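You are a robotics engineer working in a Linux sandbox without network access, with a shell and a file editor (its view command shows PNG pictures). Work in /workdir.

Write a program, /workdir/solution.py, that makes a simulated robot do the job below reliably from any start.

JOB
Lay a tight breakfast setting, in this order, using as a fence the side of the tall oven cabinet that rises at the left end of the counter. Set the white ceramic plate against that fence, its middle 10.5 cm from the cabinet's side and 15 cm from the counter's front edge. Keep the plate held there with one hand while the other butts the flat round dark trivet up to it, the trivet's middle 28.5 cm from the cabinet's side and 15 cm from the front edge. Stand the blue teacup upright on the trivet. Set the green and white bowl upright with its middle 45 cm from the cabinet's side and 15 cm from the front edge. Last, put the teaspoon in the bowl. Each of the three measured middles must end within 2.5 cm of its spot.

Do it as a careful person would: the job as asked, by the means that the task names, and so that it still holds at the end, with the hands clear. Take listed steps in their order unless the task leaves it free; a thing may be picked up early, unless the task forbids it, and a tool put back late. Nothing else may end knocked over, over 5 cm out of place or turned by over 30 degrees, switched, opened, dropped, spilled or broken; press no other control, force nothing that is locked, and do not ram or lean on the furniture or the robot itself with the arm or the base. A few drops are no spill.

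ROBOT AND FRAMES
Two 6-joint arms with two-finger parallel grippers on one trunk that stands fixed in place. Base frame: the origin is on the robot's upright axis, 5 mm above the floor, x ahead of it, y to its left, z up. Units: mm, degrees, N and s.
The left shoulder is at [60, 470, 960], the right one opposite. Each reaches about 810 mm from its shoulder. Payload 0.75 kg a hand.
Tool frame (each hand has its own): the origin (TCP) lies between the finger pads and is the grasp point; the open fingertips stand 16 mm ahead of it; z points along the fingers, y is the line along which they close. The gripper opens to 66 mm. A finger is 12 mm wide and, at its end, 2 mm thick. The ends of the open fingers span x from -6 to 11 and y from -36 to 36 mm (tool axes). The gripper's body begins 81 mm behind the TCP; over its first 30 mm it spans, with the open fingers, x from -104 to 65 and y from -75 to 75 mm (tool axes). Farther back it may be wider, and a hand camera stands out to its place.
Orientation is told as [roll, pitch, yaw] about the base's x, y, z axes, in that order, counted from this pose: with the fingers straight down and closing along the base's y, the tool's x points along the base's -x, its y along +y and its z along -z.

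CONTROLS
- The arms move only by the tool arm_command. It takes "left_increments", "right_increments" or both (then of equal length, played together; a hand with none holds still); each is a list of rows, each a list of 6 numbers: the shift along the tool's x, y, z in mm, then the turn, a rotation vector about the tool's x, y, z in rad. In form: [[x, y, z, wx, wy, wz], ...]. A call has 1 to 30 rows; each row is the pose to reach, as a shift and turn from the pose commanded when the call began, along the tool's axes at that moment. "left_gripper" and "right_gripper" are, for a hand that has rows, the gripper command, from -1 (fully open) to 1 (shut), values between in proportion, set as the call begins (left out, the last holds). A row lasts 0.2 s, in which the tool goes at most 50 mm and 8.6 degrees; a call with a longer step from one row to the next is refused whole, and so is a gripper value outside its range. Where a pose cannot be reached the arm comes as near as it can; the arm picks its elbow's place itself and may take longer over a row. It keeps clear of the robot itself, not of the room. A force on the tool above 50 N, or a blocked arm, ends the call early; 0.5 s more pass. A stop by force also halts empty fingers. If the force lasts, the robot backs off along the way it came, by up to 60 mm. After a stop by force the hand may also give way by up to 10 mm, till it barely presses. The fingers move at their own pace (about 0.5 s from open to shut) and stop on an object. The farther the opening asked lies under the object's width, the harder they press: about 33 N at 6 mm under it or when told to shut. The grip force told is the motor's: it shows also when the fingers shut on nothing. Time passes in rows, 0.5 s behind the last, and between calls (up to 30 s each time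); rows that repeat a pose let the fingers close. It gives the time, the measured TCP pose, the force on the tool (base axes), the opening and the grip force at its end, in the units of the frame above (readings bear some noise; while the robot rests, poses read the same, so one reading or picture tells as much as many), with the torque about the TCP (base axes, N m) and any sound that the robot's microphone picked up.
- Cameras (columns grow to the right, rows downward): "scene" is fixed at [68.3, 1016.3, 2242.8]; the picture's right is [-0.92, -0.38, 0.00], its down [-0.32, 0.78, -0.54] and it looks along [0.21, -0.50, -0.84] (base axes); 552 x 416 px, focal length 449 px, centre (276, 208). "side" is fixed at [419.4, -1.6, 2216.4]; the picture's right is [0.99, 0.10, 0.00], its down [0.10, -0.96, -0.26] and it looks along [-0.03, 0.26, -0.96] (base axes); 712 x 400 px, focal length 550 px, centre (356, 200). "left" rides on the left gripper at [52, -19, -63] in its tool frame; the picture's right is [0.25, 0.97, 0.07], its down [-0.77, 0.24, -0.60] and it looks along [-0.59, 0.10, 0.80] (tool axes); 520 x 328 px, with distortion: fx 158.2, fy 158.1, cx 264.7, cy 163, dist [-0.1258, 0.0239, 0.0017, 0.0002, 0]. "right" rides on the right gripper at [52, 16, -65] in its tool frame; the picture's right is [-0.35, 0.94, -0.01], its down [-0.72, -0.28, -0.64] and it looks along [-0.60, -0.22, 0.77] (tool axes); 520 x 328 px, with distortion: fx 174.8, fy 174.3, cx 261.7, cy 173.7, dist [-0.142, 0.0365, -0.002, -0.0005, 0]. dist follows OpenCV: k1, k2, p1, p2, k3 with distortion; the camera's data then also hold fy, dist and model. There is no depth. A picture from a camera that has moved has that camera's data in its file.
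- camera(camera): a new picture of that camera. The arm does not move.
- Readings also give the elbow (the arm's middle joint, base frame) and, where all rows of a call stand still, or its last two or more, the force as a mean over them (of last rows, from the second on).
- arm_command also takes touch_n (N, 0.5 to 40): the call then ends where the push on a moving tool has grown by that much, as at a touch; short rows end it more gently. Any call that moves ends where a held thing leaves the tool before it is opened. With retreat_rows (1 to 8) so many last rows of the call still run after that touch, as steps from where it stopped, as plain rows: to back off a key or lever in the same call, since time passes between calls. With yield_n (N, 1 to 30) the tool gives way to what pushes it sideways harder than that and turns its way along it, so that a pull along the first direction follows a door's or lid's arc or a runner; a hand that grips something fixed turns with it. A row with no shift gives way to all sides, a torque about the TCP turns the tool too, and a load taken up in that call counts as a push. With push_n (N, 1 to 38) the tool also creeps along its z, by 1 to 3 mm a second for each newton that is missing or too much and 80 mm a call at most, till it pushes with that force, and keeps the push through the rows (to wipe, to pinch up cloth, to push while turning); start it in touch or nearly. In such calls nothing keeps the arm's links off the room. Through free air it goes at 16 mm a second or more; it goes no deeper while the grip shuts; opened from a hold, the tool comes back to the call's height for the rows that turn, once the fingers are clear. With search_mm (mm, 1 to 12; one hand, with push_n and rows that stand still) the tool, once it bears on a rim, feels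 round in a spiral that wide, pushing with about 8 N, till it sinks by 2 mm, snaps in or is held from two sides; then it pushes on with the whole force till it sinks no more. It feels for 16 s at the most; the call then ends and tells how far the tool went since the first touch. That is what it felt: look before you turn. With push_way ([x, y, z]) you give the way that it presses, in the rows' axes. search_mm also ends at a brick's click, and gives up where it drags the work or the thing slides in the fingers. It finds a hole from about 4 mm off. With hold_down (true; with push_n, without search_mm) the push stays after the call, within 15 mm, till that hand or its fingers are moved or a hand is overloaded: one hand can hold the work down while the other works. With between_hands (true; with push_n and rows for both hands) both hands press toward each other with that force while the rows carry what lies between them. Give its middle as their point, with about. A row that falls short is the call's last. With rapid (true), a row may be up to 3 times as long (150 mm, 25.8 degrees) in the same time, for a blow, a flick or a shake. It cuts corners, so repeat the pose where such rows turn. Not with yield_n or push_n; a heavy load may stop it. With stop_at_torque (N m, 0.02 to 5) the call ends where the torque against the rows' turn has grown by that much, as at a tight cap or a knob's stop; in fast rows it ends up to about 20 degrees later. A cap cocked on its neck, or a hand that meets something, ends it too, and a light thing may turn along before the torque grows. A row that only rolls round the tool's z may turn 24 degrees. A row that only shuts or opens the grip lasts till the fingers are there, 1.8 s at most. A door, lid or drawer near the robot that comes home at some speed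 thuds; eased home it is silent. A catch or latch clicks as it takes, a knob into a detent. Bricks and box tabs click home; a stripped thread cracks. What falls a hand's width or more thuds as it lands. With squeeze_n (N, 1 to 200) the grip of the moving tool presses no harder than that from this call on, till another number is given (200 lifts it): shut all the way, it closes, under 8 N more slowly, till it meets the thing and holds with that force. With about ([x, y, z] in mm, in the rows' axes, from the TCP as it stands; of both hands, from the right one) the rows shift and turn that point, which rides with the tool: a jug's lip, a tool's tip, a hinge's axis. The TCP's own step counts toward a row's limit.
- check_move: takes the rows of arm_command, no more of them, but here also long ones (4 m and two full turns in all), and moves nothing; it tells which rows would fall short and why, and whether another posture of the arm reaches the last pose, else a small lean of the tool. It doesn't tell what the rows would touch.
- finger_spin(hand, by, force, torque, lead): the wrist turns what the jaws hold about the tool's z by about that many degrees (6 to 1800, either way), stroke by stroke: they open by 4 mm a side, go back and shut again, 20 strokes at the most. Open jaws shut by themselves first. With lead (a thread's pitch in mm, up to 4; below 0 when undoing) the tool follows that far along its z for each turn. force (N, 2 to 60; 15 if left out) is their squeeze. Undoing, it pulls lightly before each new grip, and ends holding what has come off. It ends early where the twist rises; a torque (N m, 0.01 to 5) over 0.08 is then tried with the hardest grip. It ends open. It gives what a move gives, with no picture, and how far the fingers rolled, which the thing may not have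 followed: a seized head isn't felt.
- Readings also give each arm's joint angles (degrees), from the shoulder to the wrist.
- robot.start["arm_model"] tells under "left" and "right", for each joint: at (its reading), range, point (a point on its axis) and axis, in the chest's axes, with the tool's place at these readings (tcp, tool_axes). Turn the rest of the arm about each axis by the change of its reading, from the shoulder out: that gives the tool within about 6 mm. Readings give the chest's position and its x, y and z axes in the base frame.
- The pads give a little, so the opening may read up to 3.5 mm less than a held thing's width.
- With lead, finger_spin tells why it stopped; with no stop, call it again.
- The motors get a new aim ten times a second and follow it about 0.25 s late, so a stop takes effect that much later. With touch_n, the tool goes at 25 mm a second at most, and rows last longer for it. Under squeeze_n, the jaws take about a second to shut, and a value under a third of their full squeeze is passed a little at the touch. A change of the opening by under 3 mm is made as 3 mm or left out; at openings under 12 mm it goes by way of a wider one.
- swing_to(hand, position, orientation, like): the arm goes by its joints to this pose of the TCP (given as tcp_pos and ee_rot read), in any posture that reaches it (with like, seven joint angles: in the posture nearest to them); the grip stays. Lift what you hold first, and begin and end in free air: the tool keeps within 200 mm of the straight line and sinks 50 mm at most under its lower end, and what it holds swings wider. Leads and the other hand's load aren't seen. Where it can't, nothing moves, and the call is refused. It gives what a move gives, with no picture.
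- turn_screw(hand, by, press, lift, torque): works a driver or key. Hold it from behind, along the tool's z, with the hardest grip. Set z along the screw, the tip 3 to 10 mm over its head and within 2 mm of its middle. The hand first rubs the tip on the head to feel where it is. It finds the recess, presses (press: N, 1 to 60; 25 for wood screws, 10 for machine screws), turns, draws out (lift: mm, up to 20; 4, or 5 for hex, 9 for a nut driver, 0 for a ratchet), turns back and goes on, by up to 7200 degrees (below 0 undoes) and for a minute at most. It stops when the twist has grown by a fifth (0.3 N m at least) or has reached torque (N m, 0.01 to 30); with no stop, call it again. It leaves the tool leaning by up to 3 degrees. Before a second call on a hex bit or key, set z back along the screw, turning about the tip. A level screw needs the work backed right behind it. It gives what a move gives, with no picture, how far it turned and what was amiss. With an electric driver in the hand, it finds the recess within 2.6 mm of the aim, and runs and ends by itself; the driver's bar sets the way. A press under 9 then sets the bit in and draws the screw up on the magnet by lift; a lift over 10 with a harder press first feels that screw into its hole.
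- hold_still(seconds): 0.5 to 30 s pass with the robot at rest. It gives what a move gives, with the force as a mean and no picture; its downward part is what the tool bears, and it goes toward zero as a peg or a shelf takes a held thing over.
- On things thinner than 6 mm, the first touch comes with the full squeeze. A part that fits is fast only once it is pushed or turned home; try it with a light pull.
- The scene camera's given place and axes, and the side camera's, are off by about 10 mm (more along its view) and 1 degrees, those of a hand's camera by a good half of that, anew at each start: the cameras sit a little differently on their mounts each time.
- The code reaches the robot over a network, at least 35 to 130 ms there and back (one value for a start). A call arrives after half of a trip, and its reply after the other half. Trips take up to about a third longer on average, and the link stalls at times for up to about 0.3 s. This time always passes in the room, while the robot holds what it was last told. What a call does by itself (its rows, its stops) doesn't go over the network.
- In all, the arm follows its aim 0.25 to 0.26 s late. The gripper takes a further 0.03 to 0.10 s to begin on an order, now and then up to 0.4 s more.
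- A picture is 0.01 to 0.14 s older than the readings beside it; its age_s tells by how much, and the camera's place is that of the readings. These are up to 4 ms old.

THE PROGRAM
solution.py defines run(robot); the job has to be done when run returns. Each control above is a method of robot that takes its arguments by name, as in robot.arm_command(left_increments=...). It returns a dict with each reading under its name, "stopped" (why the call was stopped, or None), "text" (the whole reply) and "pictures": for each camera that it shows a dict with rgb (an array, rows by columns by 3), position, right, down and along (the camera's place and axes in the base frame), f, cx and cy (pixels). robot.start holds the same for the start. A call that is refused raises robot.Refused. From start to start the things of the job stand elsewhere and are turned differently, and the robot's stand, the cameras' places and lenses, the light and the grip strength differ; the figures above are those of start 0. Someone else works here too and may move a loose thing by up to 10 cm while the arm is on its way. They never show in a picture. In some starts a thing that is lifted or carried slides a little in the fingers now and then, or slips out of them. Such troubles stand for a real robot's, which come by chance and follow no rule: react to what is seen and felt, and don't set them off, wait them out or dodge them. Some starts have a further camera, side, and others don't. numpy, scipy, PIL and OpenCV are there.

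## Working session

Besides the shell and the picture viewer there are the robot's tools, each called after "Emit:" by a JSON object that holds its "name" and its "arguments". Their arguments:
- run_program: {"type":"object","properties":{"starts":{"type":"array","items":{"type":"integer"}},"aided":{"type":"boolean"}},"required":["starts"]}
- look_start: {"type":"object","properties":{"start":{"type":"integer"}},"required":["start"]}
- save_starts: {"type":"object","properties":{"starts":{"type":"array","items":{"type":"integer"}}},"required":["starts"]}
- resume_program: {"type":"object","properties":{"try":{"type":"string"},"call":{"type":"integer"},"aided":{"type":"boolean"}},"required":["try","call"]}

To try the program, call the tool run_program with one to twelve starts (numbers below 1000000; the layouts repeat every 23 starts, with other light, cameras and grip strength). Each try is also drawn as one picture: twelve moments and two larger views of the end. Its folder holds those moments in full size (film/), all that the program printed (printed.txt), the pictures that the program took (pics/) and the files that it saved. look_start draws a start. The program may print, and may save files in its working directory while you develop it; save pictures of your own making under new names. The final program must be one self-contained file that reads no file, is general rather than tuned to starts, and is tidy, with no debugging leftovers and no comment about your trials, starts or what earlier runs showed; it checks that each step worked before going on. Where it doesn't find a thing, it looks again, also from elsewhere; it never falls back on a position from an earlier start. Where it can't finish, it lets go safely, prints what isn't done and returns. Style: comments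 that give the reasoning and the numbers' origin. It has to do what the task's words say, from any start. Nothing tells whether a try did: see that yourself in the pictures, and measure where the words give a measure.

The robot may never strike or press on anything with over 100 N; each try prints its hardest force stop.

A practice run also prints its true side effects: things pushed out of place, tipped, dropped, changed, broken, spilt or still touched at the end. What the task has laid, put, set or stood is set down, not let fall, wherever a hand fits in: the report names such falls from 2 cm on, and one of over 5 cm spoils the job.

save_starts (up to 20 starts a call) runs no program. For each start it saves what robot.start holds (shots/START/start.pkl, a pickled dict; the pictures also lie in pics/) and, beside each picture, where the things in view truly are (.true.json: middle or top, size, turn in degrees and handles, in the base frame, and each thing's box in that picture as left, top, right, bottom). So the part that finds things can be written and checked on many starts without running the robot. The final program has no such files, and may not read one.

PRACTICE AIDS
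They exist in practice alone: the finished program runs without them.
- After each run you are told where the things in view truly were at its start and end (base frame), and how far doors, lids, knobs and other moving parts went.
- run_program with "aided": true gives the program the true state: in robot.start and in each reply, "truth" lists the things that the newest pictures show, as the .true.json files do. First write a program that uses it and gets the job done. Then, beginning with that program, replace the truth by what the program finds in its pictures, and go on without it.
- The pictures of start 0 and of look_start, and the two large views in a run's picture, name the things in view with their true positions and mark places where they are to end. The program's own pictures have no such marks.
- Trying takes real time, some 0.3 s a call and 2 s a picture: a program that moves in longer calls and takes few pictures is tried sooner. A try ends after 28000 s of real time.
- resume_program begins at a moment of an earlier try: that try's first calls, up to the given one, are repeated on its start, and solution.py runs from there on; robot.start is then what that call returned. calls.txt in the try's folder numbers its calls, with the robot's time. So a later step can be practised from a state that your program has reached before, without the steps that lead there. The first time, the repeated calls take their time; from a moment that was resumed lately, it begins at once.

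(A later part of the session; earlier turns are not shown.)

View /workdir/dev/v/a.png

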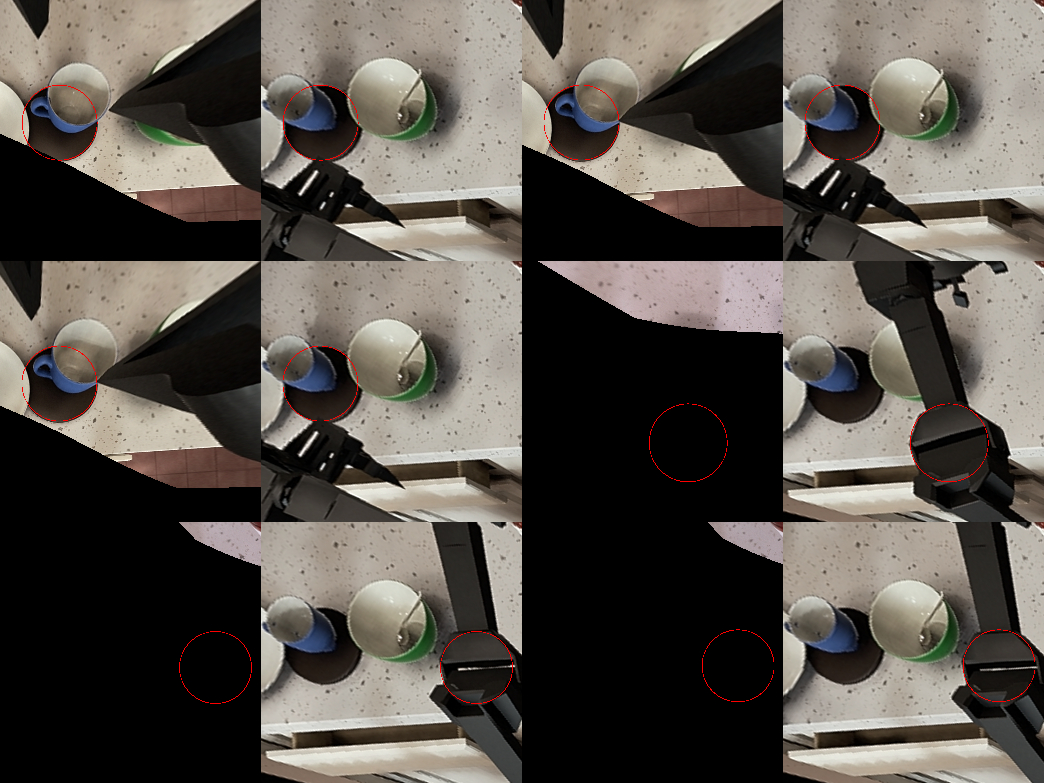

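```bash
cd /workdir/dev && wc -l p*_*.py log_tail.py && cat p0_head.py p1_view.py
```

```text
   80 p0_head.py
  307 p1_view.py
  215 p2_find.py
  140 p3_arm.py
   79 p4_plan.py
  230 p5_scene.py
  286 p6_job.py
   62 log_tail.py
 1399 total
import itertools
from dataclasses import dataclass, replace

import cv2
import numpy as np
from scipy import ndimage
from scipy.optimize import least_squares
from scipy.spatial.transform import Rotation

DEBUG = {}
UP = np.array([0.0, 0.0, 1.0])
FINGERS_DOWN = np.diag([-1.0, 1.0, -1.0])  # tool axes at roll = pitch = yaw = 0


class Setback(Exception):
    """An attempt went wrong, but another may succeed."""


class Trouble(Exception):
    """The job can't be finished."""


def unit(v):
    return np.asarray(v, float) / np.linalg.norm(v)


def heading(degrees):
    return np.array([np.cos(np.radians(degrees)), np.sin(np.radians(degrees)), 0.0])


def azimuth(v):
    return float(np.degrees(np.arctan2(v[1], v[0])))


def turn(axis, degrees):
    return Rotation.from_rotvec(unit(axis) * np.radians(degrees)).as_matrix()


def flat(v):
    return np.array([v[0], v[1], 0.0])


def apart(a, b):
    return float(np.hypot(a[0] - b[0], a[1] - b[1]))


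def pose(position, axes):
    matrix = np.eye(4)
    matrix[:3, :3], matrix[:3, 3] = axes, position
    return matrix


def shifted(matrix, by):
    return pose(matrix[:3, 3] + by, matrix[:3, :3])


def nudged(matrix, step):
    """The pose shifted by step[:3] (mm) and turned on the spot by step[3:] (degrees)."""
    spin = Rotation.from_rotvec(np.radians(step[3:])).as_matrix()
    return pose(matrix[:3, 3] + step[:3], spin @ matrix[:3, :3])


def difference(a, b):
    """The step that nudges pose b onto pose a."""
    spin = Rotation.from_matrix(a[:3, :3] @ b[:3, :3].T).as_rotvec()
    return np.r_[a[:3, 3] - b[:3, 3], np.degrees(spin)]


def apply(matrix, points):
    return np.asarray(points) @ matrix[:3, :3].T + matrix[:3, 3]


def blur(image, sigma):
    return cv2.GaussianBlur(image, (0, 0), sigma)


def disc(radius):
    return cv2.getStructuringElement(cv2.MORPH_ELLIPSE, (2 * int(radius) + 1,) * 2)


def crest(three):
    """Where the parabola through three neighbouring values is highest, from the middle one."""
    return np.clip((three[0] - three[2]) / (2 * (three[0] - 2 * three[1] + three[2]) - 1e-9), -1, 1)


class Grid:
    """A level raster in the base frame: rows run along x, columns along y."""

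    def __init__(self, low, high, cell):
        self.low, self.cell = np.array(low[:2], float), cell
        self.x, self.y = np.meshgrid(np.arange(low[0], high[0] + cell / 2, cell),
                                     np.arange(low[1], high[1] + cell / 2, cell), indexing="ij")
        self.shape = self.x.shape

    @classmethod
    def around(cls, middle, half, cell):
        return cls(np.asarray(middle) - half, np.asarray(middle) + half, cell)

    def points(self, z):
        return np.dstack([self.x, self.y, np.full(self.shape, z)])

    def distances(self, point):
        return np.hypot(self.x - point[0], self.y - point[1])

    def place(self, index):
        return self.low + self.cell * np.asarray(index, float)

    def peak(self, image):
        """An image's highest value, and its place to a fraction of a cell."""
        i, j = np.add(np.unravel_index(image[1:-1, 1:-1].argmax(), np.subtract(self.shape, 2)), 1)
        return float(image[i, j]), self.place((i + crest(image[i - 1:i + 2, j]), j + crest(image[i, j - 1:j + 2])))

    def sample(self, image, points):
        index = (np.asarray(points)[..., :2] - self.low) / self.cell
        return ndimage.map_coordinates(image, np.moveaxis(index, -1, 0), order=1, mode="nearest")


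# All that lies ahead of the robot and within either arm's reach.
AHEAD = Grid((120, -900), (1000, 1100), 2.0)


# The corners of the open fingertips that a hand's camera sees farthest out (tool axes).
TIP_CORNERS = np.array([[6.0, -34.0, 16.0], [6.0, 34.0, 16.0]])


class View:
    """One picture with its lens and pose.

    given is the pose that was told for what carries the camera (the tool, or a fixed camera
    itself), mount the camera's pose on it, and error the step from given to the truth.
    """

    def __init__(self, name, picture, tool=None):
        self.name, self.on_hand = name, tool is not None
        self.rgb = np.asarray(picture["rgb"], np.float32)
        self.focal = np.array([picture["f"], picture.get("fy", picture["f"])])
        self.centre = np.array([picture["cx"], picture["cy"]]) - 0.5  # pixel middles at integers
        self.dist = np.array(picture.get("dist", np.zeros(5)), float)
        axes = np.column_stack([picture["right"], picture["down"], picture["along"]])
        self.pose = pose(picture["position"], Rotation.from_matrix(axes).as_matrix())
        self.given = tool if self.on_hand else self.pose
        self.mount = np.linalg.inv(self.given) @ self.pose
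        self.error = np.zeros(6)
        self.white = np.log(np.percentile(self.rgb, 75, axis=(0, 1)) + 12)  # until the counter is known
        # The usual size of that error (mm and degrees), from the robot's description.
        self.doubt = np.repeat([4.0, 2.5] if self.on_hand else [10.0, 0.7], 3)

    def pose_with(self, error):
        return nudged(self.given, error) @ self.mount

    def correct(self, error):
        self.error, self.pose = error, self.pose_with(error)

    def project(self, points):
        """Pixels of base-frame points, and which of them fall in the picture."""
        local = (points - self.pose[:3, 3]) @ self.pose[:3, :3]
        depth = np.maximum(local[..., 2], 1.0)
        x, y = local[..., 0] / depth, local[..., 1] / depth
        k1, k2, p1, p2, k3 = self.dist
        r2 = x * x + y * y
        gain = 1 + r2 * (k1 + r2 * (k2 + r2 * k3))
        pixels = np.stack([x * gain + 2 * p1 * x * y + p2 * (r2 + 2 * x * x),
                           y * gain + 2 * p2 * x * y + p1 * (r2 + 2 * y * y)], -1)
        pixels = pixels * self.focal + self.centre
        # Far off the axis the lens polynomial folds back into the picture.
        seen = (r2 < 6) & (1 + r2 * (3 * k1 + 5 * k2 * r2) > 0.2) & (local[..., 2] > 1)
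        rows, columns = self.rgb.shape[:2]
        seen &= (pixels[..., 0] >= 0) & (pixels[..., 0] <= columns - 1)
        seen &= (pixels[..., 1] >= 0) & (pixels[..., 1] <= rows - 1)
        return pixels, seen

    def colours(self, points):
        """Log colours at a 2-D array of points; logs make contrast independent of the light."""
        pixels, seen = self.project(points)
        pixels = np.clip(pixels, -1, 4000).astype(np.float32)
        rgb = cv2.remap(self.rgb, pixels, None, cv2.INTER_CUBIC, borderMode=cv2.BORDER_REPLICATE)
        return np.log(np.maximum(rgb, 0) + 12), seen  # the offset quiets the grain in black

    def rays(self, points):
        """Unit directions to base-frame points, in the camera's own axes."""
        local = (points - self.pose[:3, 3]) @ self.pose[:3, :3]
        return local / np.linalg.norm(local, axis=-1, keepdims=True)

    def grain(self, points):
        """Roughly how many mm of a level surface one pixel covers at these points."""
        offset = points - self.pose[:3, 3]
        depth = np.maximum(offset @ self.pose[:3, 2], 1.0)
        slant = np.linalg.norm(offset, axis=-1) / np.maximum(-offset[..., 2], 1.0)
        return depth * slant / self.focal[0]


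def mount_error(views):
    """How far (tool axes) a hand's camera sits from its given place; None if it can't be told.

    The views must show the open fingers. What stays black in all of them is finger, and the
    fingertips' true places are known.
    """
    light = np.max([view.rgb.max(2) / np.percentile(view.rgb.max(2), 80) for view in views], 0)
    z, y = np.meshgrid(np.arange(-25, 65, 0.25), np.arange(-70, 70, 0.25), indexing="ij")
    plane = np.dstack([np.full(z.shape, TIP_CORNERS[0, 0]), y, z])
    pixels = views[-1].project(apply(views[-1].given, plane))[0].astype(np.float32)
    light = cv2.remap(light, pixels, None, cv2.INTER_LINEAR, borderValue=1)
    near_black = cv2.dilate((light < 0.36).astype(np.uint8), disc(8)) > 0  # shadows are only grey
    labels, _ = ndimage.label(near_black & (light < 0.55))
    fingers = sorted(set(labels[0]) - {0}, key=lambda label: -np.sum(labels[0] == label))[:2]
    if len(fingers) < 2 or np.isin(labels[-1], fingers).any():
        return None
    tips = [plane[(labels == f) & (z > z[labels == f].max() - 1)].mean(0) for f in fingers]
    camera = views[-1].mount[:3, 3]
    rays = np.array([unit(tip - camera) for tip in sorted(tips, key=lambda tip: tip[1])])
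    fit = least_squares(lambda error: np.cross(TIP_CORNERS - camera - error, rays).ravel(), np.zeros(3))
    return fit.x if np.abs(fit.fun).max() < 0.8 and np.linalg.norm(fit.x) < 35 else None


def on_level(camera, rays, z):
    """Where rays (in the axes of a camera pose) meet the height z."""
    ways = rays @ camera[:3, :3].T
    return camera[:3, 3] + ways * ((z - camera[2, 3]) / np.minimum(ways[..., 2:], -1e-3))


def speckles(view, z):
    """The counter's dark specks as this view shows them on AHEAD, and a weight for each cell.

    The smaller curvature of the brightness answers to spots, but not to edges or shadows.
    """
    points = AHEAD.points(z)
    colours, seen = view.colours(points)
    grey = blur(colours.mean(2), 2.0)
    a, b, c = (cv2.Sobel(grey, -1, *order) / 4 for order in ((2, 0), (1, 1), (0, 2)))
    spots = (a + c) / 2 - np.hypot((a - c) / 2, b)
    grain = view.grain(points)
    seen &= grain < 7  # the specks are 3 to 10 mm across
    if seen.any():
        seen &= grey > np.percentile(grey[seen], 90) - 0.8  # not the black robot or the trivet
    seen = cv2.erode(seen.astype(np.float32), disc(4))
    spots = np.clip(spots, -0.0012, 0.0075)  # so that no single strong spot decides a match
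    spots -= blur(spots * seen, 8) / np.maximum(blur(seen, 8), 1e-3)
    return 100 * spots * seen, (seen / np.maximum(grain, 1.5) ** 2).astype(np.float32)


def match_patches(new, known, search, half=17):
    """Cells of two speckle images that show the same patch of counter: two arrays of indices."""
    (image, weight), (reference, known_weight) = new, known
    size = 2 * half + 1
    filled = cv2.blur(((weight > 0) & (known_weight > 0)).astype(np.float32), (size, size))
    rim = half + search
    filled[:rim] = filled[-rim:] = filled[:, :rim] = filled[:, -rim:] = 0
    stride = int(np.clip(np.sqrt((filled > 0.6).sum() / 300), 6, half))
    here, there = [], []
    for i, j in np.argwhere(filled[::stride, ::stride] > 0.6) * stride:
        patch = image[i - half:i + half + 1, j - half:j + half + 1]
        window = reference[i - rim:i + rim + 1, j - rim:j + rim + 1]
        score = cv2.matchTemplate(window, patch, cv2.TM_CCOEFF_NORMED)
        a, b = np.unravel_index(score.argmax(), score.shape)
        if 0.42 < score[a, b] and 0 < a < 2 * search and 0 < b < 2 * search:
            here.append((i, j))
            there.append((i + a - search + crest(score[a - 1:a + 2, b]),
                          j + b - search + crest(score[a, b - 1:b + 2])))
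    return np.reshape(here, (-1, 2)).astype(float), np.reshape(there, (-1, 2))


class SpeckleMap:
    """The counter's speckle pattern, gathered from this start's pictures.

    Matching a picture to it gives the camera's true pose over the counter, and so the hand's.
    """

    def __init__(self, z):
        self.z = z
        self.bare, self.witnesses = np.zeros(AHEAD.shape, bool), []
        self.clear()

    def clear(self):
        self.total, self.weight = np.zeros((2, *AHEAD.shape), np.float32)

    def add(self, view):
        image, weight = speckles(view, self.z)
        self.total += image * weight
        self.weight += weight

    def confirm(self, view):
        """Mark as bare where this view and one from elsewhere show the same specks."""
        image, _ = speckles(view, self.z)
        strength, eye = np.sqrt(blur(image * image, 6) + 0.003), view.pose[:3, 3]
        for other, other_strength, other_eye in self.witnesses:
            if np.linalg.norm(eye - other_eye) > 60:
                self.bare |= blur(image * other, 6) > 0.5 * strength * other_strength
        self.witnesses.append((image, strength, eye))

    def lift(self, index):
        return np.c_[AHEAD.place(index), np.full(len(index), self.z)]

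    def align(self, view, search):
        """One round of matching and pose fitting; gives the number of patches that agree."""
        known = self.total / np.maximum(self.weight, 1e-6), self.weight
        here, there = match_patches(speckles(view, self.z), known, search)
        if len(here) < 10:
            return 0
        _, agree = cv2.findHomography(here, there, cv2.RANSAC, 2.0 if search > 8 else 1.0)
        agree = agree.ravel() > 0
        if agree.sum() < 10:
            return 0
        rays, targets = view.rays(self.lift(here[agree])), self.lift(there[agree])
        weight = 1 / np.maximum(view.grain(targets), 1.0)[:, None]

        def misfit(error):
            miss = on_level(view.pose_with(error), rays, self.z) - targets
            return np.r_[(miss[:, :2] * weight).ravel(), error / view.doubt]

        fit = least_squares(misfit, view.error, loss="soft_l1")
        view.correct(fit.x)
        view.white = np.median(view.colours(targets[None])[0][0], axis=0)
        return int((np.hypot(*fit.fun[:-6].reshape(-1, 2).T) < 1.5).sum())

    def locate(self, view):
        """Correct the view's pose; False if the pattern isn't recognised in it."""
        guess, best = view.error, (0, view.error)
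        for yaw in (0, 5, -5):  # patches only match while they are turned by a few degrees
            view.correct(guess + [0, 0, 0, 0, 0, yaw])
            count = self.align(view, 28) and self.align(view, 8) and self.align(view, 3)
            if count > best[0] and (count >= 50 or np.all(np.abs(view.error) < 5 * view.doubt)):
                best = count, view.error
            if best[0] >= 50:
                break
        view.count = best[0]
        view.correct(best[1] if best[0] >= 25 else guess)
        return best[0] >= 25

    def adjust(self, views):
        """Fit all poses and the counter's height together, so that their errors average out."""
        images = [speckles(view, self.z) for view in views]
        pairs = []
        for a, b in itertools.combinations(range(len(views)), 2):
            here, there = (self.lift(index) for index in match_patches(images[a], images[b], 3))
            if len(here) >= 10:
                grain = np.hypot(views[a].grain(here), views[b].grain(there))[:, None]
                pairs.append((a, b, views[a].rays(here), views[b].rays(there), grain))
        if not pairs:
            return
        doubts = np.array([view.doubt for view in views])
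        # One arm's error is much the same in all its views, so their spacing gives a good scale.
        alike = RHO * np.array([[a.name == b.name for a in views] for b in views]) + (1 - RHO) * np.eye(len(views))
        unlikeliness = np.linalg.inv(np.linalg.cholesky(alike))
        mean_height = np.mean([view.pose[2, 3] for view in views]) - self.z

        def misfit(x):
            errors, z = x[:-1].reshape(-1, 6), x[-1]
            poses = [view.pose_with(error) for view, error in zip(views, errors)]
            # Dividing by the scale keeps the fit from shrinking the scene to shrink its misses.
            scale = (np.mean([p[2, 3] for p in poses]) - z) / mean_height
            miss = np.concatenate([(on_level(poses[a], ra, z) - on_level(poses[b], rb, z))[:, :2] / grain
                                   for a, b, ra, rb, grain in pairs]).ravel() * 2 / scale
            return np.r_[miss / (1 + miss * miss) ** 0.35, (unlikeliness @ (errors / doubts)).ravel()]

        start = np.r_[np.ravel([view.error for view in views]), self.z]
        x = least_squares(misfit, start, x_scale="jac", max_nfev=40).x
        self.z = x[-1]
        self.clear()
        for view, error in zip(views, x[:-1].reshape(-1, 6)):
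            view.correct(error)
            self.add(view)


def spot_trivet(view, z):
    """The trivet in one uncorrected view, as (score, place): a dark disc with light all round."""
    grid = Grid((150, -800), (850, 900), 4.0)
    colours, seen = view.colours(grid.points(z + 10))
    grey = np.where(seen, blur(colours.mean(2), 0.8), np.nan)
    pad = 32
    padded = np.pad(grey, pad, constant_values=np.nan)

    def at(radius, degrees):
        i, j = np.round(heading(degrees)[:2] * radius / grid.cell).astype(int) + pad
        return padded[i:i + grid.shape[0], j:j + grid.shape[1]]

    best = (0.0, np.zeros(3))
    for radius in (66, 75, 84):  # the height is only guessed, so the size is too
        votes = [np.clip((at(radius + 13, a) - np.fmax(at(radius - 13, a), at(radius / 3, a))) / 0.6, -0.5, 1)
                 for a in range(0, 360, 15)]
        score = blur(np.nan_to_num(votes).mean(0), 1.0)
        index = np.unravel_index(score.argmax(), grid.shape)
        if score[index] > best[0]:
            best = float(score[index]), np.r_[grid.place(index), z]
    return best


RHO=0.85
```

```bash
cd /workdir/dev && cat p2_find.py
```

```text
@dataclass
class Thing:
    """Something seen: the middle of its foot, its size, and where its handle points."""
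    place: np.ndarray
    radius: float
    height: float
    score: float
    handle: np.ndarray = None

    def lies_like(self, other):
        turned = self.height < 30 and self.handle is not None and self.handle @ other.handle < 0.97
        return apart(self.place, other.place) < 14 and not turned


@dataclass
class Counter:
    """The corner of the front edge and the fence, and the ways to the right and to the back."""
    corner: np.ndarray
    right: np.ndarray
    back: np.ndarray

    def at(self, from_fence, from_edge, height=0.0):
        return self.corner + from_fence * self.right + from_edge * self.back + height * UP

    def measure(self, points):
        return (points - self.corner) @ np.column_stack([self.right, self.back, UP])


def correlate(image, kernel):
    return cv2.filter2D(np.ascontiguousarray(image, np.float32), -1, kernel.astype(np.float32))


def offsets(reach, cell):
    """A kernel's cells as complex numbers x + iy, in mm from its middle."""
    line = cell * np.arange(-int(reach / cell), int(reach / cell) + 1)
    return line[:, None] + 1j * line


def mean_over(image, mask):
    return correlate(image, mask / mask.sum())


def slope_of(image):
    return (cv2.Sobel(image, -1, 0, 1) + 1j * cv2.Sobel(image, -1, 1, 0)) / 8


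def edges(view, grid, z):
    """A view laid on the height z: its edges, its log colours and where it shows anything.

    An edge is its slope squared as a complex number, so dark-to-light and light-to-dark count
    alike. Its strength levels off at about 1 % a cell, as white rims on the counter are faint.
    """
    colours, seen = view.colours(grid.points(z))
    colours = blur(colours, 0.9)
    square = (slope_of(colours) ** 2).mean(2)
    seen = cv2.erode(seen.astype(np.float32), disc(3))
    return square / (np.abs(square) + 0.012 ** 2) * seen, colours - view.white, seen


def darkness(colours):
    """0 for the counter and the crockery, 1 for the trivet and the robot."""
    return np.clip((-0.55 - colours.max(-1)) / 0.35, 0, 1)


def blueness(colours):
    """0 for all that is grey, teal or black, 1 for the cup's glaze."""
    tint = np.minimum(colours[..., 2] - colours[..., 1], 0.7 * (colours[..., 2] - colours[..., 0]))
    return np.clip((tint - 0.2) / 0.15, 0, 1) * (colours[..., 2] > -1.1)


def find_line(slopes, shown, near, normal, span, length, yaws):
    """The first long, straight rise in brightness along normal: a point on it and its own normal.

    Lines farther out are drawers, floor tiles or panels.
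    """
    distances, along = np.arange(*span, 1.0), np.arange(*length, 3.0)
    normals = [turn(UP, yaw) @ normal for yaw in np.arange(-yaws, yaws + 0.1, 0.25)]
    scores = []
    for n in normals:
        points = near + distances[:, None, None] * n + along[:, None] * np.cross(n, UP)
        rise = (AHEAD.sample(slopes, points) * complex(n[0], -n[1])).real
        scores.append(rise.mean(1) / (AHEAD.sample(shown, points).mean(1) + 0.5))
    scores = scores - ndimage.grey_opening(scores, (1, 15)).clip(0) / 2  # shadows set in more gently
    row = np.max(scores, axis=1).argmax()
    profile = scores[row]
    peaks = (profile == ndimage.maximum_filter1d(profile, 13)) & (profile > max(0.15, 0.6 * profile.max()))
    DEBUG.setdefault('line', []).append((profile[peaks.argmax()], profile[:max(1,peaks.argmax()-12)].max(), profile.max()))
    return (near + distances[peaks.argmax()] * normals[row], normals[row]) if peaks.any() else None


def find_counter(views, z, trivet):
    """The front edge is where its light chamfer begins; the fence where the top turns dark."""
    slopes, shown = np.zeros(AHEAD.shape, complex), np.zeros(AHEAD.shape)
    for view in views:
        colours, seen = view.colours(AHEAD.points(z))
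        seen = cv2.erode(seen * (1 - darkness(blur(colours, 2) - view.white)), disc(2))
        slope = slope_of(blur(colours.mean(2), 0.9))
        slopes += seen * slope / np.hypot(np.abs(slope), 0.04)
        shown += seen
    # The light band's outer end shows best, but with the front face it lies up to 15 mm too far out.
    outer = find_line(-slopes, shown, np.r_[trivet[:2], z], heading(180), (0, 260), (-250, 450), 14)
    if outer is None:
        return None
    edge = find_line(slopes, shown, *outer, (-26, 4), (-250, 450), 2) or (outer[0] - 7 * outer[1], outer[1])
    back = -edge[1]
    fence = find_line(-slopes, shown, edge[0], np.cross(UP, back), (200, 750), (0, 330), 1)
    return fence and Counter(fence[0] - 2 * back, np.cross(back, UP), back)


# Rim radius and height. Bowls come in several sizes, about 0.91 times as high as their radius.
RIMS = {"plate": [(r, 20.0) for r in (95.0, 97.0, 99.0, 101.0, 103.0)],
        "trivet": [(r, 9.0) for r in (72.0, 75.0, 78.0)],
        "cup": [(r, 62.0 * r / 42) for r in (40.0, 42.0, 44.0)],
        "bowl": [(r, 0.91 * r) for r in np.arange(65.0, 84, 2)]}


def looks_like(name, colours, seen, radius, cell):
    """From 0 to 1: whether the colours in and round a rim of this radius suit the thing."""
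    away = np.abs(offsets(radius + 32, cell))
    inside, around = away < radius - 8, (away > radius + 2) & (away < radius + 32)
    if name == "trivet":
        return mean_over(darkness(colours) * seen, inside) / (mean_over(seen, inside) + 0.02)
    plain = 1 - mean_over(np.clip(np.ptp(colours, axis=2) / 0.2 - 1.5, 0, 1) * seen, inside)
    if name == "cup":
        return plain * np.clip(0.4 + mean_over(blueness(colours) * seen, around) / 0.03, 0, 1)
    return plain


def find_round(name, views, z, grid, allowed):
    """The best fitting rim of this kind of thing, standing on the height z, in all views at once."""
    best = None
    for radius, height in RIMS[name]:
        spokes = offsets(radius + 6, grid.cell)
        ring = np.exp(-0.5 * ((np.abs(spokes) - radius) / 1.6) ** 2)
        kernel = ring / ring.sum() * np.exp(2j * np.angle(spokes))
        fit, shown = 0.0, 0.35  # a glimpse of a third of a rim shall count as half a find
        for view in views:
            field, colours, seen = edges(view, grid, z + height)
            if name != "trivet":
                seen = seen * (1 - cv2.erode(darkness(colours), disc(2)))
            rim = correlate(field.real * seen, kernel.real) + correlate(field.imag * seen, kernel.imag)
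            fit = fit + rim * looks_like(name, colours, seen, radius, grid.cell)
            shown = shown + mean_over(seen, ring)
        score, place = grid.peak(allowed * fit / shown)
        DEBUG[name] = fit / shown if best is None else np.maximum(DEBUG[name], fit / shown)
        if best is None or score > best.score:
            best = Thing(np.r_[place, z], radius, height, score)
    return best


def find_handle(views, cup):
    """Where the cup's handle points: the side on which there is blue beside the cup's outline."""
    ways = np.array([heading(a) for a in range(0, 360, 5)])
    loop = np.array([(50, 52), (58, 52), (65, 46), (66, 38), (62, 28), (54, 21)])  # radius, height
    points = cup.place + ways[:, None] * loop[:, :1] + loop[:, 1:] * UP
    votes = np.zeros(len(ways))
    for view in views:
        colours, seen = view.colours(points)
        colours -= view.white
        blue, eye = blueness(colours), view.pose[:3, 3]
        for share in np.linspace(0, 1, 7):  # sight lines that meet the cup itself tell nothing
            middle = cup.place + share * cup.height * UP
            crossing = eye + (points - eye) * ((middle[2] - eye[2]) / (points[..., 2:] - eye[2]))
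            seen &= np.linalg.norm(crossing - middle, axis=-1) > cup.radius * (0.85 + 0.25 * share)
        votes += (seen * (blue - 0.4 * (1 - blue) * (1 - darkness(colours)))).sum(1)
    return ways[ndimage.gaussian_filter1d(votes, 1.5, mode="wrap").argmax()]


def spoon_in_bowl(view, bowl):
    """Whether the bowl's smooth floor shows the dark reflections of the spoon's head."""
    grid, eye = Grid.around(bowl.place, 90, 2.0), view.pose[:3, 3]
    points = grid.points(bowl.place[2] + 15)
    colours, seen = view.colours(points)
    at_rim = eye + (points - eye) * (bowl.place[2] + bowl.height - eye[2]) / (points[..., 2:] - eye[2])
    seen &= np.linalg.norm((at_rim - bowl.place)[..., :2], axis=2) < bowl.radius - 10
    seen &= cv2.dilate(cv2.erode(darkness(colours - view.white), disc(7)), disc(14)) < 0.5  # not the robot
    seen &= grid.distances(bowl.place) < 48
    dark = cv2.morphologyEx(blur(colours.mean(2), 0.6), cv2.MORPH_BLACKHAT, disc(9)) > 0.3
    return (seen & dark).sum() * grid.cell ** 2 > 600  # the head covers about 1000 square mm


def find_spoon(views, z, grid, allowed):
    """The spoon: an oval head and a thin handle that both stand out from what lies beside them."""
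    total, shown = 0.0, 0.2
    for view in views:
        colours, seen = view.colours(grid.points(z + 6))
        seen = seen * (1 - cv2.dilate(cv2.erode(darkness(colours - view.white), disc(7)), disc(10)))
        grey = np.clip(blur(colours.mean(2), 0.6) * 80 - 195, 0, 255).astype(np.uint8)
        ground = np.maximum(cv2.medianBlur(grey, 31), (view.white.mean() - 0.35) * 80 - 195)
        below = (ground.astype(np.float32) - grey) / 80
        total = total + seen * np.clip(np.maximum(below, -below - 0.05) / 0.25, 0, 1)
        shown = shown + seen
    contrast = total / shown

    def rate(length, yaw):
        cells = offsets(length / 2 + 20, grid.cell) * np.exp(-1j * np.radians(yaw)) * 140 / length
        along, across = cells.real, cells.imag  # for a 140 mm spoon, whose head is 44 by 29 mm
        oval = np.hypot((along + 48) / 22, across / 14.5)
        halo = (oval > 1.25) & (oval < 1.75)
        head = mean_over(contrast, oval < 1) - np.maximum.reduce(
            [mean_over(contrast, halo & side) for side in (across > 8, across < -8, along < -68)])
        stem = (along > -20) & (along < 68)
        flanks = [mean_over(contrast, stem & (np.abs(across - side) < 4)) for side in (-12, 12)]
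        handle = mean_over(contrast, stem & (np.abs(across) < 3.5)) - np.maximum(*flanks)
        M = np.sqrt(np.maximum(head, 0) * np.maximum(handle, 0))
        DEBUG['spoon'] = np.maximum(DEBUG['spoon'], M)
        score, place = grid.peak(allowed * np.sqrt(np.maximum(head, 0) * np.maximum(handle, 0)))
        return Thing(np.r_[place, z], length / 2, 14.0, score, heading(yaw))

    DEBUG['spoon'] = 0
    rough = max((rate(140, yaw) for yaw in range(0, 360, 6)), key=lambda spoon: spoon.score)
    return max((rate(length, azimuth(rough.handle) + yaw) for length in (130, 140, 150) for yaw in (-2, 0, 2)),
               key=lambda spoon: spoon.score)
```

```bash
cd /workdir/dev && cat p3_arm.py p4_plan.py
```

```text
UPPER_ARM, FOREARM, HAND = 305.9, 300.0, 199.8  # link lengths, from the arm's model
WIDE_OPEN = 66.0
# Friction and gravity leave waist, shoulder and elbow this many degrees behind their aim,
# when turning backward (first row) and forward (second row).
JOINT_LAG = np.array([[-0.2, -1.8, -0.9], [0.2, 0.75, 0.7]])


def attitude(toward, tilt, roll=0.0):
    """Tool axes with the fingers leaning by tilt toward an azimuth, and rolled about themselves."""
    return Rotation.from_euler("ZYZ", [toward, -tilt, roll], degrees=True).as_matrix() @ FINGERS_DOWN


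def backed_off(tool, by):
    return shifted(tool, -by * tool[:3, 2])


class Arm:
    """One arm. Goals are true poses over the counter; readings are off from them by self.error."""

    def __init__(self, robot, name):
        self.robot, self.name = robot, name
        self.side = 1 if name == "left" else -1
        self.shoulder = np.array([60.0, 470.0 * self.side, 960.0])
        self.error = np.zeros(6)
        self.mount_error = None
        self.lag = JOINT_LAG.copy()
        self.take(robot.start)
        self.aim = self.read  # the commanded pose, from which a call's rows are counted

    def take(self, reply):
        axes = Rotation.from_euler("xyz", reply[self.name + "_ee_rot"], degrees=True).as_matrix()
        self.read = pose(reply[self.name + "_tcp_pos"], axes @ FINGERS_DOWN)
        self.opening = reply[self.name + "_opening"]

    @property
    def tool(self):
        return nudged(self.read, self.error)

    def joints(self, read):
        """Waist, upper arm (from upright) and elbow bend in degrees; a bend of 0 is out of reach."""
        wrist = backed_off(read, HAND)[:3, 3] - self.shoulder
        far = np.linalg.norm(wrist)
        at_shoulder = np.arccos(np.clip((UPPER_ARM ** 2 + far ** 2 - FOREARM ** 2) / (2 * UPPER_ARM * far), -1, 1))
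        bend = np.arccos(np.clip((far ** 2 - UPPER_ARM ** 2 - FOREARM ** 2) / (2 * UPPER_ARM * FOREARM), -1, 1))
        return np.degrees([np.arctan2(wrist[1], wrist[0]), np.arccos(wrist[2] / far) - at_shoulder, bend])

    def forearm(self, joints):
        """The forearm's pose: its origin is the elbow, and its z runs to the wrist."""
        waist, upper, bend = joints
        above, below = Rotation.from_euler("ZY", [[waist, upper], [waist, upper + bend]], degrees=True).as_matrix()
        return pose(self.shoulder + UPPER_ARM * above[:, 2], below)

    def split(self, read):
        """A pose as position, lean and yaw, the yaw within the half turn that the wrist has each way."""
        axis = np.cross(-UP, read[:3, 2])
        lean = axis / max(np.linalg.norm(axis), 1e-9) * np.arccos(np.clip(-read[2, 2], -1, 1))
        yaw = azimuth(-Rotation.from_rotvec(-lean).apply(read[:3, 0]))
        waist = self.joints(read)[0]
        return np.r_[read[:3, 3], np.degrees(lean), waist + (yaw - waist + 180) % 360 - 180]

    def path(self, begin, end, pace):
        """Poses along a straight line, easing in and out, at most pace mm and 6.5 degrees apart."""
        begin = self.split(begin)
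        change = self.split(end) - begin
        count = int(1.5 * max(np.linalg.norm(change[:3]) / pace, np.linalg.norm(change[3:]) / 6.5)) + 3
        shares = np.arange(1, count + 1) / count
        for share in shares * shares * (3 - 2 * shares):
            step = begin + share * change
            yield share, nudged(pose(step[:3], attitude(step[6], 0)), np.r_[0, 0, 0, step[3:6]])

    def leading(self, read, lag):
        """The aim that the joints follow to this pose, if they lag by so much."""
        joints = self.joints(read)
        return self.forearm(joints + lag) @ np.linalg.inv(self.forearm(joints)) @ read

    def stroke(self, goal, pace, start=None):
        """Move straight to the goal, aiming ahead by the joints' lag; gives that lag at the end.

        A hand that presses on something gives its last goal as start, so that the push stays on.
        """
        begin = self.read if start is None else nudged(start, -self.error)
        joints = self.joints(begin)
        lag = np.clip(self.joints(self.aim) - joints, *self.lag)
        excess, aims = difference(self.aim, self.leading(begin, lag)), []
        for share, step in self.path(begin, nudged(goal, -self.error), pace):
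            before, joints = joints, self.joints(step)
            lag = np.clip(lag + np.clip(3 * (joints - before), -0.9, 0.9), *self.lag)
            aims.append(nudged(self.leading(step, lag), (1 - share) * excess))
        for first in range(0, len(aims), 30):
            self.command(aims[first:first + 30])
        return lag

    def move(self, goal, pace=32.0):
        """A stroke through free air, which shows how far each joint really lags."""
        expected = self.stroke(goal, pace)
        lag = self.joints(self.aim) - self.joints(self.read)
        if np.abs(lag).max() > 5:  # no friction does that: the robot has set its aim anew
            self.aim = self.leading(self.read, expected)
        else:
            self.lag += 0.8 * np.isclose(self.lag, expected) * (lag - self.lag)
            self.lag = np.array([np.minimum(self.lag[0], lag), np.maximum(self.lag[1], lag)])

    def settle(self, goal, pace=32.0):
        for _ in range(3):
            self.move(goal, pace)
            if np.linalg.norm(difference(goal, self.tool)[:3]) < 3:
                break

    def press(self, goal, pace, start=None):
        """A stroke that may meet resistance: what the soft joints leave undone is asked for once more."""
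        self.stroke(goal, pace, start)
        missing = difference(goal, self.tool)[:3]
        if np.linalg.norm(missing) > 4:
            self.stroke(shifted(goal, missing.clip(-10, 10)), 4, goal)

    def reaches(self, tool, bend=22):
        return self.joints(nudged(tool, -self.error))[2] > bend

    def eased(self, tool):
        """The pose, leaned outward about its TCP as far as it takes to reach it."""
        axis = np.cross(flat(tool[:3, 3] - self.shoulder), UP)
        for _ in range(40):
            if not self.reaches(tool):
                tool = nudged(tool, np.r_[unit(np.cross(axis, UP)), unit(axis)])
        return tool

    def grip(self, opening, squeeze=200):
        self.command([self.aim], squeeze_n=squeeze, **{self.name + "_gripper": 1 - 2 * opening / WIDE_OPEN})

    def command(self, aims, **options):
        steps = [np.linalg.inv(self.aim) @ aim for aim in aims]
        rows = [np.round(np.r_[step[:3, 3], Rotation.from_matrix(step[:3, :3]).as_rotvec()], 5).tolist()
                for step in steps]
        reply = self.robot.arm_command(**{self.name + "_increments": rows}, **options)
        self.take(reply)
        self.aim = self.read if reply["stopped"] else aims[-1]
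        if reply["stopped"]:
            raise Setback(f"the {self.name} arm was stopped: {reply['stopped']}")


# The hand as balls (tool x, y, z and radius): palm, finger rail, the bulky housing, camera, wrist.
HAND_BALLS = np.array([[0, 0, -115, 38], [0, 52, -102, 26], [0, -52, -102, 26], [-55, 0, -108, 30],
                       [-92, 0, -105, 30], [42, 0, -80, 23], [0, 0, -160, 38], [0, 0, -200, 45]], float)
TALLEST = 230.0  # the tallest of the other things on the counter, a canister
TRAVEL = 165.0  # the TCP's height on the way: over boxes and jars, the wrist under the wall cabinets


def finger_balls(opening):
    return np.array([[3, side * (opening / 2 + out), z, radius] for side in (1, -1)
                     for out, z, radius in ((6, -12, 10), (12, -42, 17))], float)


class Planner:
    """Chooses among ways to do a thing by reach, joint limits and room round the hand."""

    def __init__(self, counter, things, room, name):
        self.counter, self.things, self.room, self.name = counter, things, room, name
        self.balls = np.vstack([finger_balls(OPENINGS.get(name, WIDE_OPEN)), HAND_BALLS])

    def has_room(self, place):
        """Whether the thing could stand there, all on the counter and clear of the others."""
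        radius = self.things[self.name].radius
        gaps = [apart(place, thing.place) - thing.radius for name, thing in self.things.items() if name != self.name]
        return min(*gaps, AHEAD.sample(self.room, [place])[0], self.counter.measure(place)[1] + 20) > radius + 20

    def free_places(self):
        return filter(self.has_room, (self.counter.at(u, v) for u in range(420, 760, 40) for v in (100, 150)))

    def cost(self, arm, tool, moved=False):
        """How awkward a pose is; infinite if it can't be reached or would hit something."""
        read = nudged(tool, -arm.error)
        joints = arm.joints(read)
        if joints[2] > 155 or not arm.reaches(shifted(tool, 12 * UP), bend=12):
            return np.inf
        forearm = arm.forearm(joints)
        twist, pitch, roll = Rotation.from_matrix(forearm[:3, :3].T @ read[:3, :3]).as_euler("ZYZ", degrees=True)
        if abs(twist) > 120 or pitch > 120 or abs(roll) > 160:
            return np.inf
        strain = np.maximum([30 - joints[2], 20 - pitch, abs(roll) / 4 - 25], 0).sum() + abs(roll) / 30

        points = np.vstack([apply(tool, self.balls[:, :3]), apply(forearm, np.arange(0, FOREARM, 50)[:, None] * UP)])
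        radii = np.r_[self.balls[:, 3], np.full(len(points) - len(self.balls), 40.0)]
        u, v, h = self.counter.measure(points).T
        gaps = [2 * (np.hypot(np.minimum(v, 0), np.maximum(h, 0)) - radii)[4:],  # heights are well known
                np.hypot(np.maximum(u, 0), np.minimum(v + 25, 0)) - radii]  # dials stand out from the oven
        for name, thing in self.things.items():
            beside = np.linalg.norm((points - thing.place)[:, :2], axis=1) - thing.radius
            gap = np.hypot(np.maximum(beside, 0), np.maximum(points[:, 2] - thing.place[2] - thing.height, 0)) - radii
            fingered = name == self.name or thing.height < 30 or (name, self.name) == ("bowl", "spoon")
            if not (moved and name == self.name):
                gaps.append(gap[4:] if fingered else gap)
        gap = np.concatenate(gaps).min()
        if gap < 0:
            return np.inf
        doubtful = (np.maximum(AHEAD.sample(self.room, points), h - TALLEST) - radii).min()
        return strain + 2 * max(20 - gap, 0) + 0.7 * max(20 - doubtful, 0)

    def choose(self, arms, starts, ends):
        """The best (arm, start, end), or None.

        starts lists (dislike, pose) for taking hold, and ends(pose) does the same for letting go.
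        """
        rated = [(dislike + self.cost(arm, start), arm, start) for dislike, start in starts for arm in arms]
        # A hand that is already turned for one way shall not change to another for a trifle.
        rated = [(cost + min(np.linalg.norm(difference(start, arm.tool)[3:]), 60) / 6, arm, start)
                 for cost, arm, start in rated if cost < np.inf]
        least, best = np.inf, None
        for cost, arm, start in sorted(rated, key=lambda option: option[0]):
            if cost >= least:
                break
            for dislike, end in ends(start):
                if cost + dislike < least:
                    total = cost + dislike + self.cost(arm, end, moved=True)
                    if total < least:
                        least, best = total, (arm, start, end)
        DEBUG['cost'] = least
        return best
```

```bash
cd /workdir/dev && cat p5_scene.py
```

```text
# Scores under which a find is more likely some other thing's edge.
SURE = {"plate": 0.45, "trivet": 0.42, "cup": 0.3, "bowl": 0.45, "spoon": 0.33}


class Scene:
    """What the robot knows of the counter and the things on it, and its ways of looking."""

    def __init__(self, robot, arms):
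        self.robot, self.arms = robot, arms
        self.fixed = [name for name in ("side", "scene") if name in robot.start["pictures"]]
        self.map = SpeckleMap(900.0)  # a worktop's usual height, until the pictures tell better
        self.located = []
        self.open_views = {arm.name: [] for arm in arms}
        self.counter, self.things = None, {}
        self.vacated = np.zeros(AHEAD.shape, bool)

    def fixed_views(self):
        return [View(name, self.robot.camera(camera=name)["pictures"][name]) for name in self.fixed]

    def hand_view(self, arm):
        arm.take(self.robot.hold_still(seconds=0.5))  # the picture lags the readings
        view = View(arm.name, self.robot.camera(camera=arm.name)["pictures"][arm.name], arm.read)
        if arm.mount_error is None and arm.opening > WIDE_OPEN - 1:
            self.open_views[arm.name].append(view)
            arm.mount_error = mount_error(self.open_views[arm.name]) if len(self.open_views[arm.name]) > 1 else None
        if arm.mount_error is not None:
            view.mount = shifted(view.mount, arm.mount_error)
        view.correct(arm.error)
        return view

    def park(self, arm):
        """Hold the hand before the chest, clear of the counter and looking across it."""
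        self.travel(arm, pose([175, 250 * arm.side, 1150], attitude(-55 * arm.side, 0)))

    def travel(self, arm, goal):
        """Go up, across and down, unless the goal is close by."""
        change = difference(goal, arm.tool)
        if np.linalg.norm(change[:2]) > 45 or np.linalg.norm(change[3:]) > 25:
            for tool in (arm.tool, goal):
                rise = self.map.z + TRAVEL - tool[2, 3]
                if rise > 10:
                    arm.move(arm.eased(shifted(tool, rise * UP)))
        if np.linalg.norm(change) > 12:
            arm.move(goal)

    def get_ready(self, arm):
        """From a start that may be low or beside the cabinet: back first, then up and across."""
        x, y, z = arm.read[:3, 3]
        out = y * arm.side
        if out > 330:
            if z < 1000:
                arm.move(pose([min(x, 185), y, 1000], arm.read[:3, :3]))
            x = 150 if out > 560 else 190
            arm.move(pose([x, y, max(z, 1000)], arm.read[:3, :3]))
            inward = attitude(-80 * arm.side, 0)  # turns the bulky housing away from the cabinet
            arm.move(pose([x, y, 1130], inward))
            if out > 500:
                arm.move(pose([175, arm.shoulder[1], 1130], inward))
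        self.park(arm)
        arm.grip(WIDE_OPEN)

    def rough_trivet(self):
        """A first idea of where the work is: the place of the trivet on which the views agree most."""
        spots = [spot_trivet(view, self.map.z) for view in self.fixed_views()]
        for ahead, inward, toward in ((0, 0, 55), (40, 70, 15), (40, 70, -25)):
            for arm in self.arms:
                arm.move(pose([175 + ahead, (250 - inward) * arm.side, 1150], attitude(-toward * arm.side, ahead / 3)))
                spots.append(spot_trivet(self.hand_view(arm), self.map.z))
                self.park(arm)
            groups = [[(score, other) for score, other in spots if score > 0.7 and np.linalg.norm(other - place) < 90]
                      for _, place in spots]
            best = max(groups, key=lambda group: sum(score - 0.65 for score, _ in group))
            if len(best) > 1 or best and best[0][0] > 0.93:
                return np.mean([place for _, place in best], axis=0)
        raise Trouble("the trivet is nowhere to be seen")

    def survey_from(self, arm, place, yaw):
        """Add a picture from over this place to the map; False if the arm can't get there."""
        toward = azimuth(place - arm.shoulder)

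        def over(tilt):
            return pose(np.r_[place[:2], self.map.z + 180], attitude(toward, tilt, yaw - toward))

        tilts = [tilt for tilt in range(0, 35, 5) if arm.reaches(over(tilt), bend=30)]
        if not tilts:
            return False
        for more in (18, 32, 9, 0):  # over something dark the fingertips don't show: vary what is behind them
            if arm.mount_error is None:
                arm.move(over(tilts[0] + more))
                self.hand_view(arm)
        if arm.mount_error is None:
            raise Trouble(f"the {arm.name} hand's fingertips can't be made out in its pictures")
        arm.move(over(tilts[0]))
        view = self.hand_view(arm)
        if not self.located:
            self.map.add(view)
        self.include(view)
        return True

    def include(self, view):
        if self.map.locate(view):
            self.located.append(view)
            self.map.adjust(self.located)

    def survey(self):
        """Map the counter, find its front edge and the fence, and see where everything is."""
        left, right = self.arms
        for arm in self.arms:
            self.get_ready(arm)
        trivet, fixed = self.rough_trivet(), self.fixed_views()
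        for arm in (right, left):  # each view overlaps those before it
            if self.survey_from(arm, trivet + [-40, -130, 0], 0):
                break
        self.park(right)
        self.survey_from(left, trivet + [-60, 120, 0], 0)
        for leftward, yaw in ((215, 45), (260, 20), (290, 60)):  # turned to the cabinet, but well short of it
            self.survey_from(left, trivet + [-45, leftward, 0], yaw)
            for view in fixed:
                if view not in self.located:
                    self.include(view)
            self.counter = find_counter(self.located, self.map.z, trivet)
            if self.counter and len(self.located) > 3:
                break
        if self.counter is None:
            raise Trouble("the counter's front edge and the cabinet's side can't be made out")
        for view in self.located:
            self.map.confirm(view)
            for arm in self.arms:
                if arm.name == view.name:
                    arm.error = view.error
        for name in ("trivet", "plate", "bowl", "cup", "spoon"):
            self.find(name, self.located)

    def look(self, arm):
        """New pictures from this hand and the fixed cameras; they also tell where the hand truly is."""
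        views, view = [], self.hand_view(arm)
        if self.map.locate(view):
            arm.error = view.error
            self.map.confirm(view)
            self.map.add(view)
        views.append(view)
        for view in self.fixed_views():
            for earlier in self.located:
                if earlier.name == view.name:
                    view.correct(earlier.error)
                    view.white = earlier.white
                    views.append(view)
        return views

    def on_counter(self, point):
        return np.r_[point[:2], self.map.z]

    def room(self):
        """For each cell of AHEAD, how far it is from where some other thing may stand.

        That is wherever a jar would fit and no bare counter was seen.
        """
        unknown = ~(self.map.bare | self.vacated) & (self.counter.measure(AHEAD.points(0.0))[..., 1] > 20)
        unknown = cv2.morphologyEx(unknown.astype(np.uint8), cv2.MORPH_OPEN, disc(30 / AHEAD.cell))
        return AHEAD.cell * (ndimage.distance_transform_edt(1 - unknown) - ndimage.distance_transform_edt(unknown))

    def planner(self, name=None):
        return Planner(self.counter, self.things, self.room(), name)

    def find(self, name, views, near=None):
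        """Seek a thing round a place and at its height, or all over the counter, and remember it."""
        if near is None:
            corners = np.array([self.counter.at(u, v) for u in (-20, 950) for v in (-40, 500)])
            grid, z = Grid(corners.min(0), corners.max(0), 2.0), self.map.z
            u, v, _ = np.moveaxis(self.counter.measure(grid.points(z)), 2, 0)
            allowed = 1.0 * ((u > 40) & (v > 10) & (v < 450))
        else:
            grid, z = Grid.around(near, 250, 2.0), near[2]
            away = grid.distances(near)
            allowed = (away < 130) * np.clip(2 - away / 40, 1, 1.5)  # less proof will do just where it should be
        for other, thing in self.things.items():
            if other != name and {other, name} <= {"plate", "trivet", "bowl"}:
                allowed *= grid.distances(thing.place) > 60
        bowl = self.things.get("bowl")
        if name != "spoon":
            thing = find_round(name, views, z, grid, allowed)
        elif bowl and near is not None and apart(near, bowl.place) < 100 and any(spoon_in_bowl(v, bowl) for v in views):
            thing = Thing(bowl.place, 0.0, 0.0, 1.0)
        else:  # where a jar stands, its label can look like a spoon
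            thing = find_spoon(views, self.map.z, grid, allowed * (AHEAD.sample(self.room(), grid.points(z)) > -15))
        DEBUG['found'] = thing
        if thing.score < SURE[name]:
            return None
        if name == "cup":
            thing.handle = find_handle(views, thing)
        self.things[name] = thing
        self.vacated |= AHEAD.distances(thing.place) < thing.radius * (name != "spoon")
        return thing

    def bring(self, arm, goal, arms):
        """Bring one of these arms to the goal, once the other is out of its way."""
        for other in arms:
            if other is not arm:
                self.park(other)
        self.travel(arm, goal)

    def look_at(self, place, arms):
        """Look at a place from above with whichever of these hands gets there best."""
        toward = [azimuth(place - arm.shoulder) for arm in arms]
        axes = [(tilt / 5 + abs(roll) / 10, attitude(a, tilt, roll))
                for a in toward for tilt in range(0, 55, 10) for roll in (0, 35, -35)]
        options = [(dislike, pose(place + a[:, 2] * TRAVEL / a[2, 2], a)) for dislike, a in axes]
        choice = self.planner().choose(arms, options, lambda tool: [(0, tool)])
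        if choice is None:
            return []
        self.bring(*choice[:2], arms)
        return self.look(choice[0])

    def seek(self, name, near, arms, views=None):
        """Find a thing that should be near a place; if it isn't there, look all along the counter."""
        self.things.pop(name, None)
        places = [self.counter.at(u, v) for u in (250, 450, 650, 800) for v in (130, 300)]
        if near is not None:
            thing = views and self.find(name, views, near)
            if thing:
                return thing
            places = [near] + sorted(places, key=lambda place: apart(place, near))
        for place in places:
            views = self.look_at(self.on_counter(place), arms)
            thing = views and (place is near and self.find(name, views, near) or self.find(name, views))
            if thing:
                return thing
        raise Setback(f"the {name} is nowhere to be seen")
```

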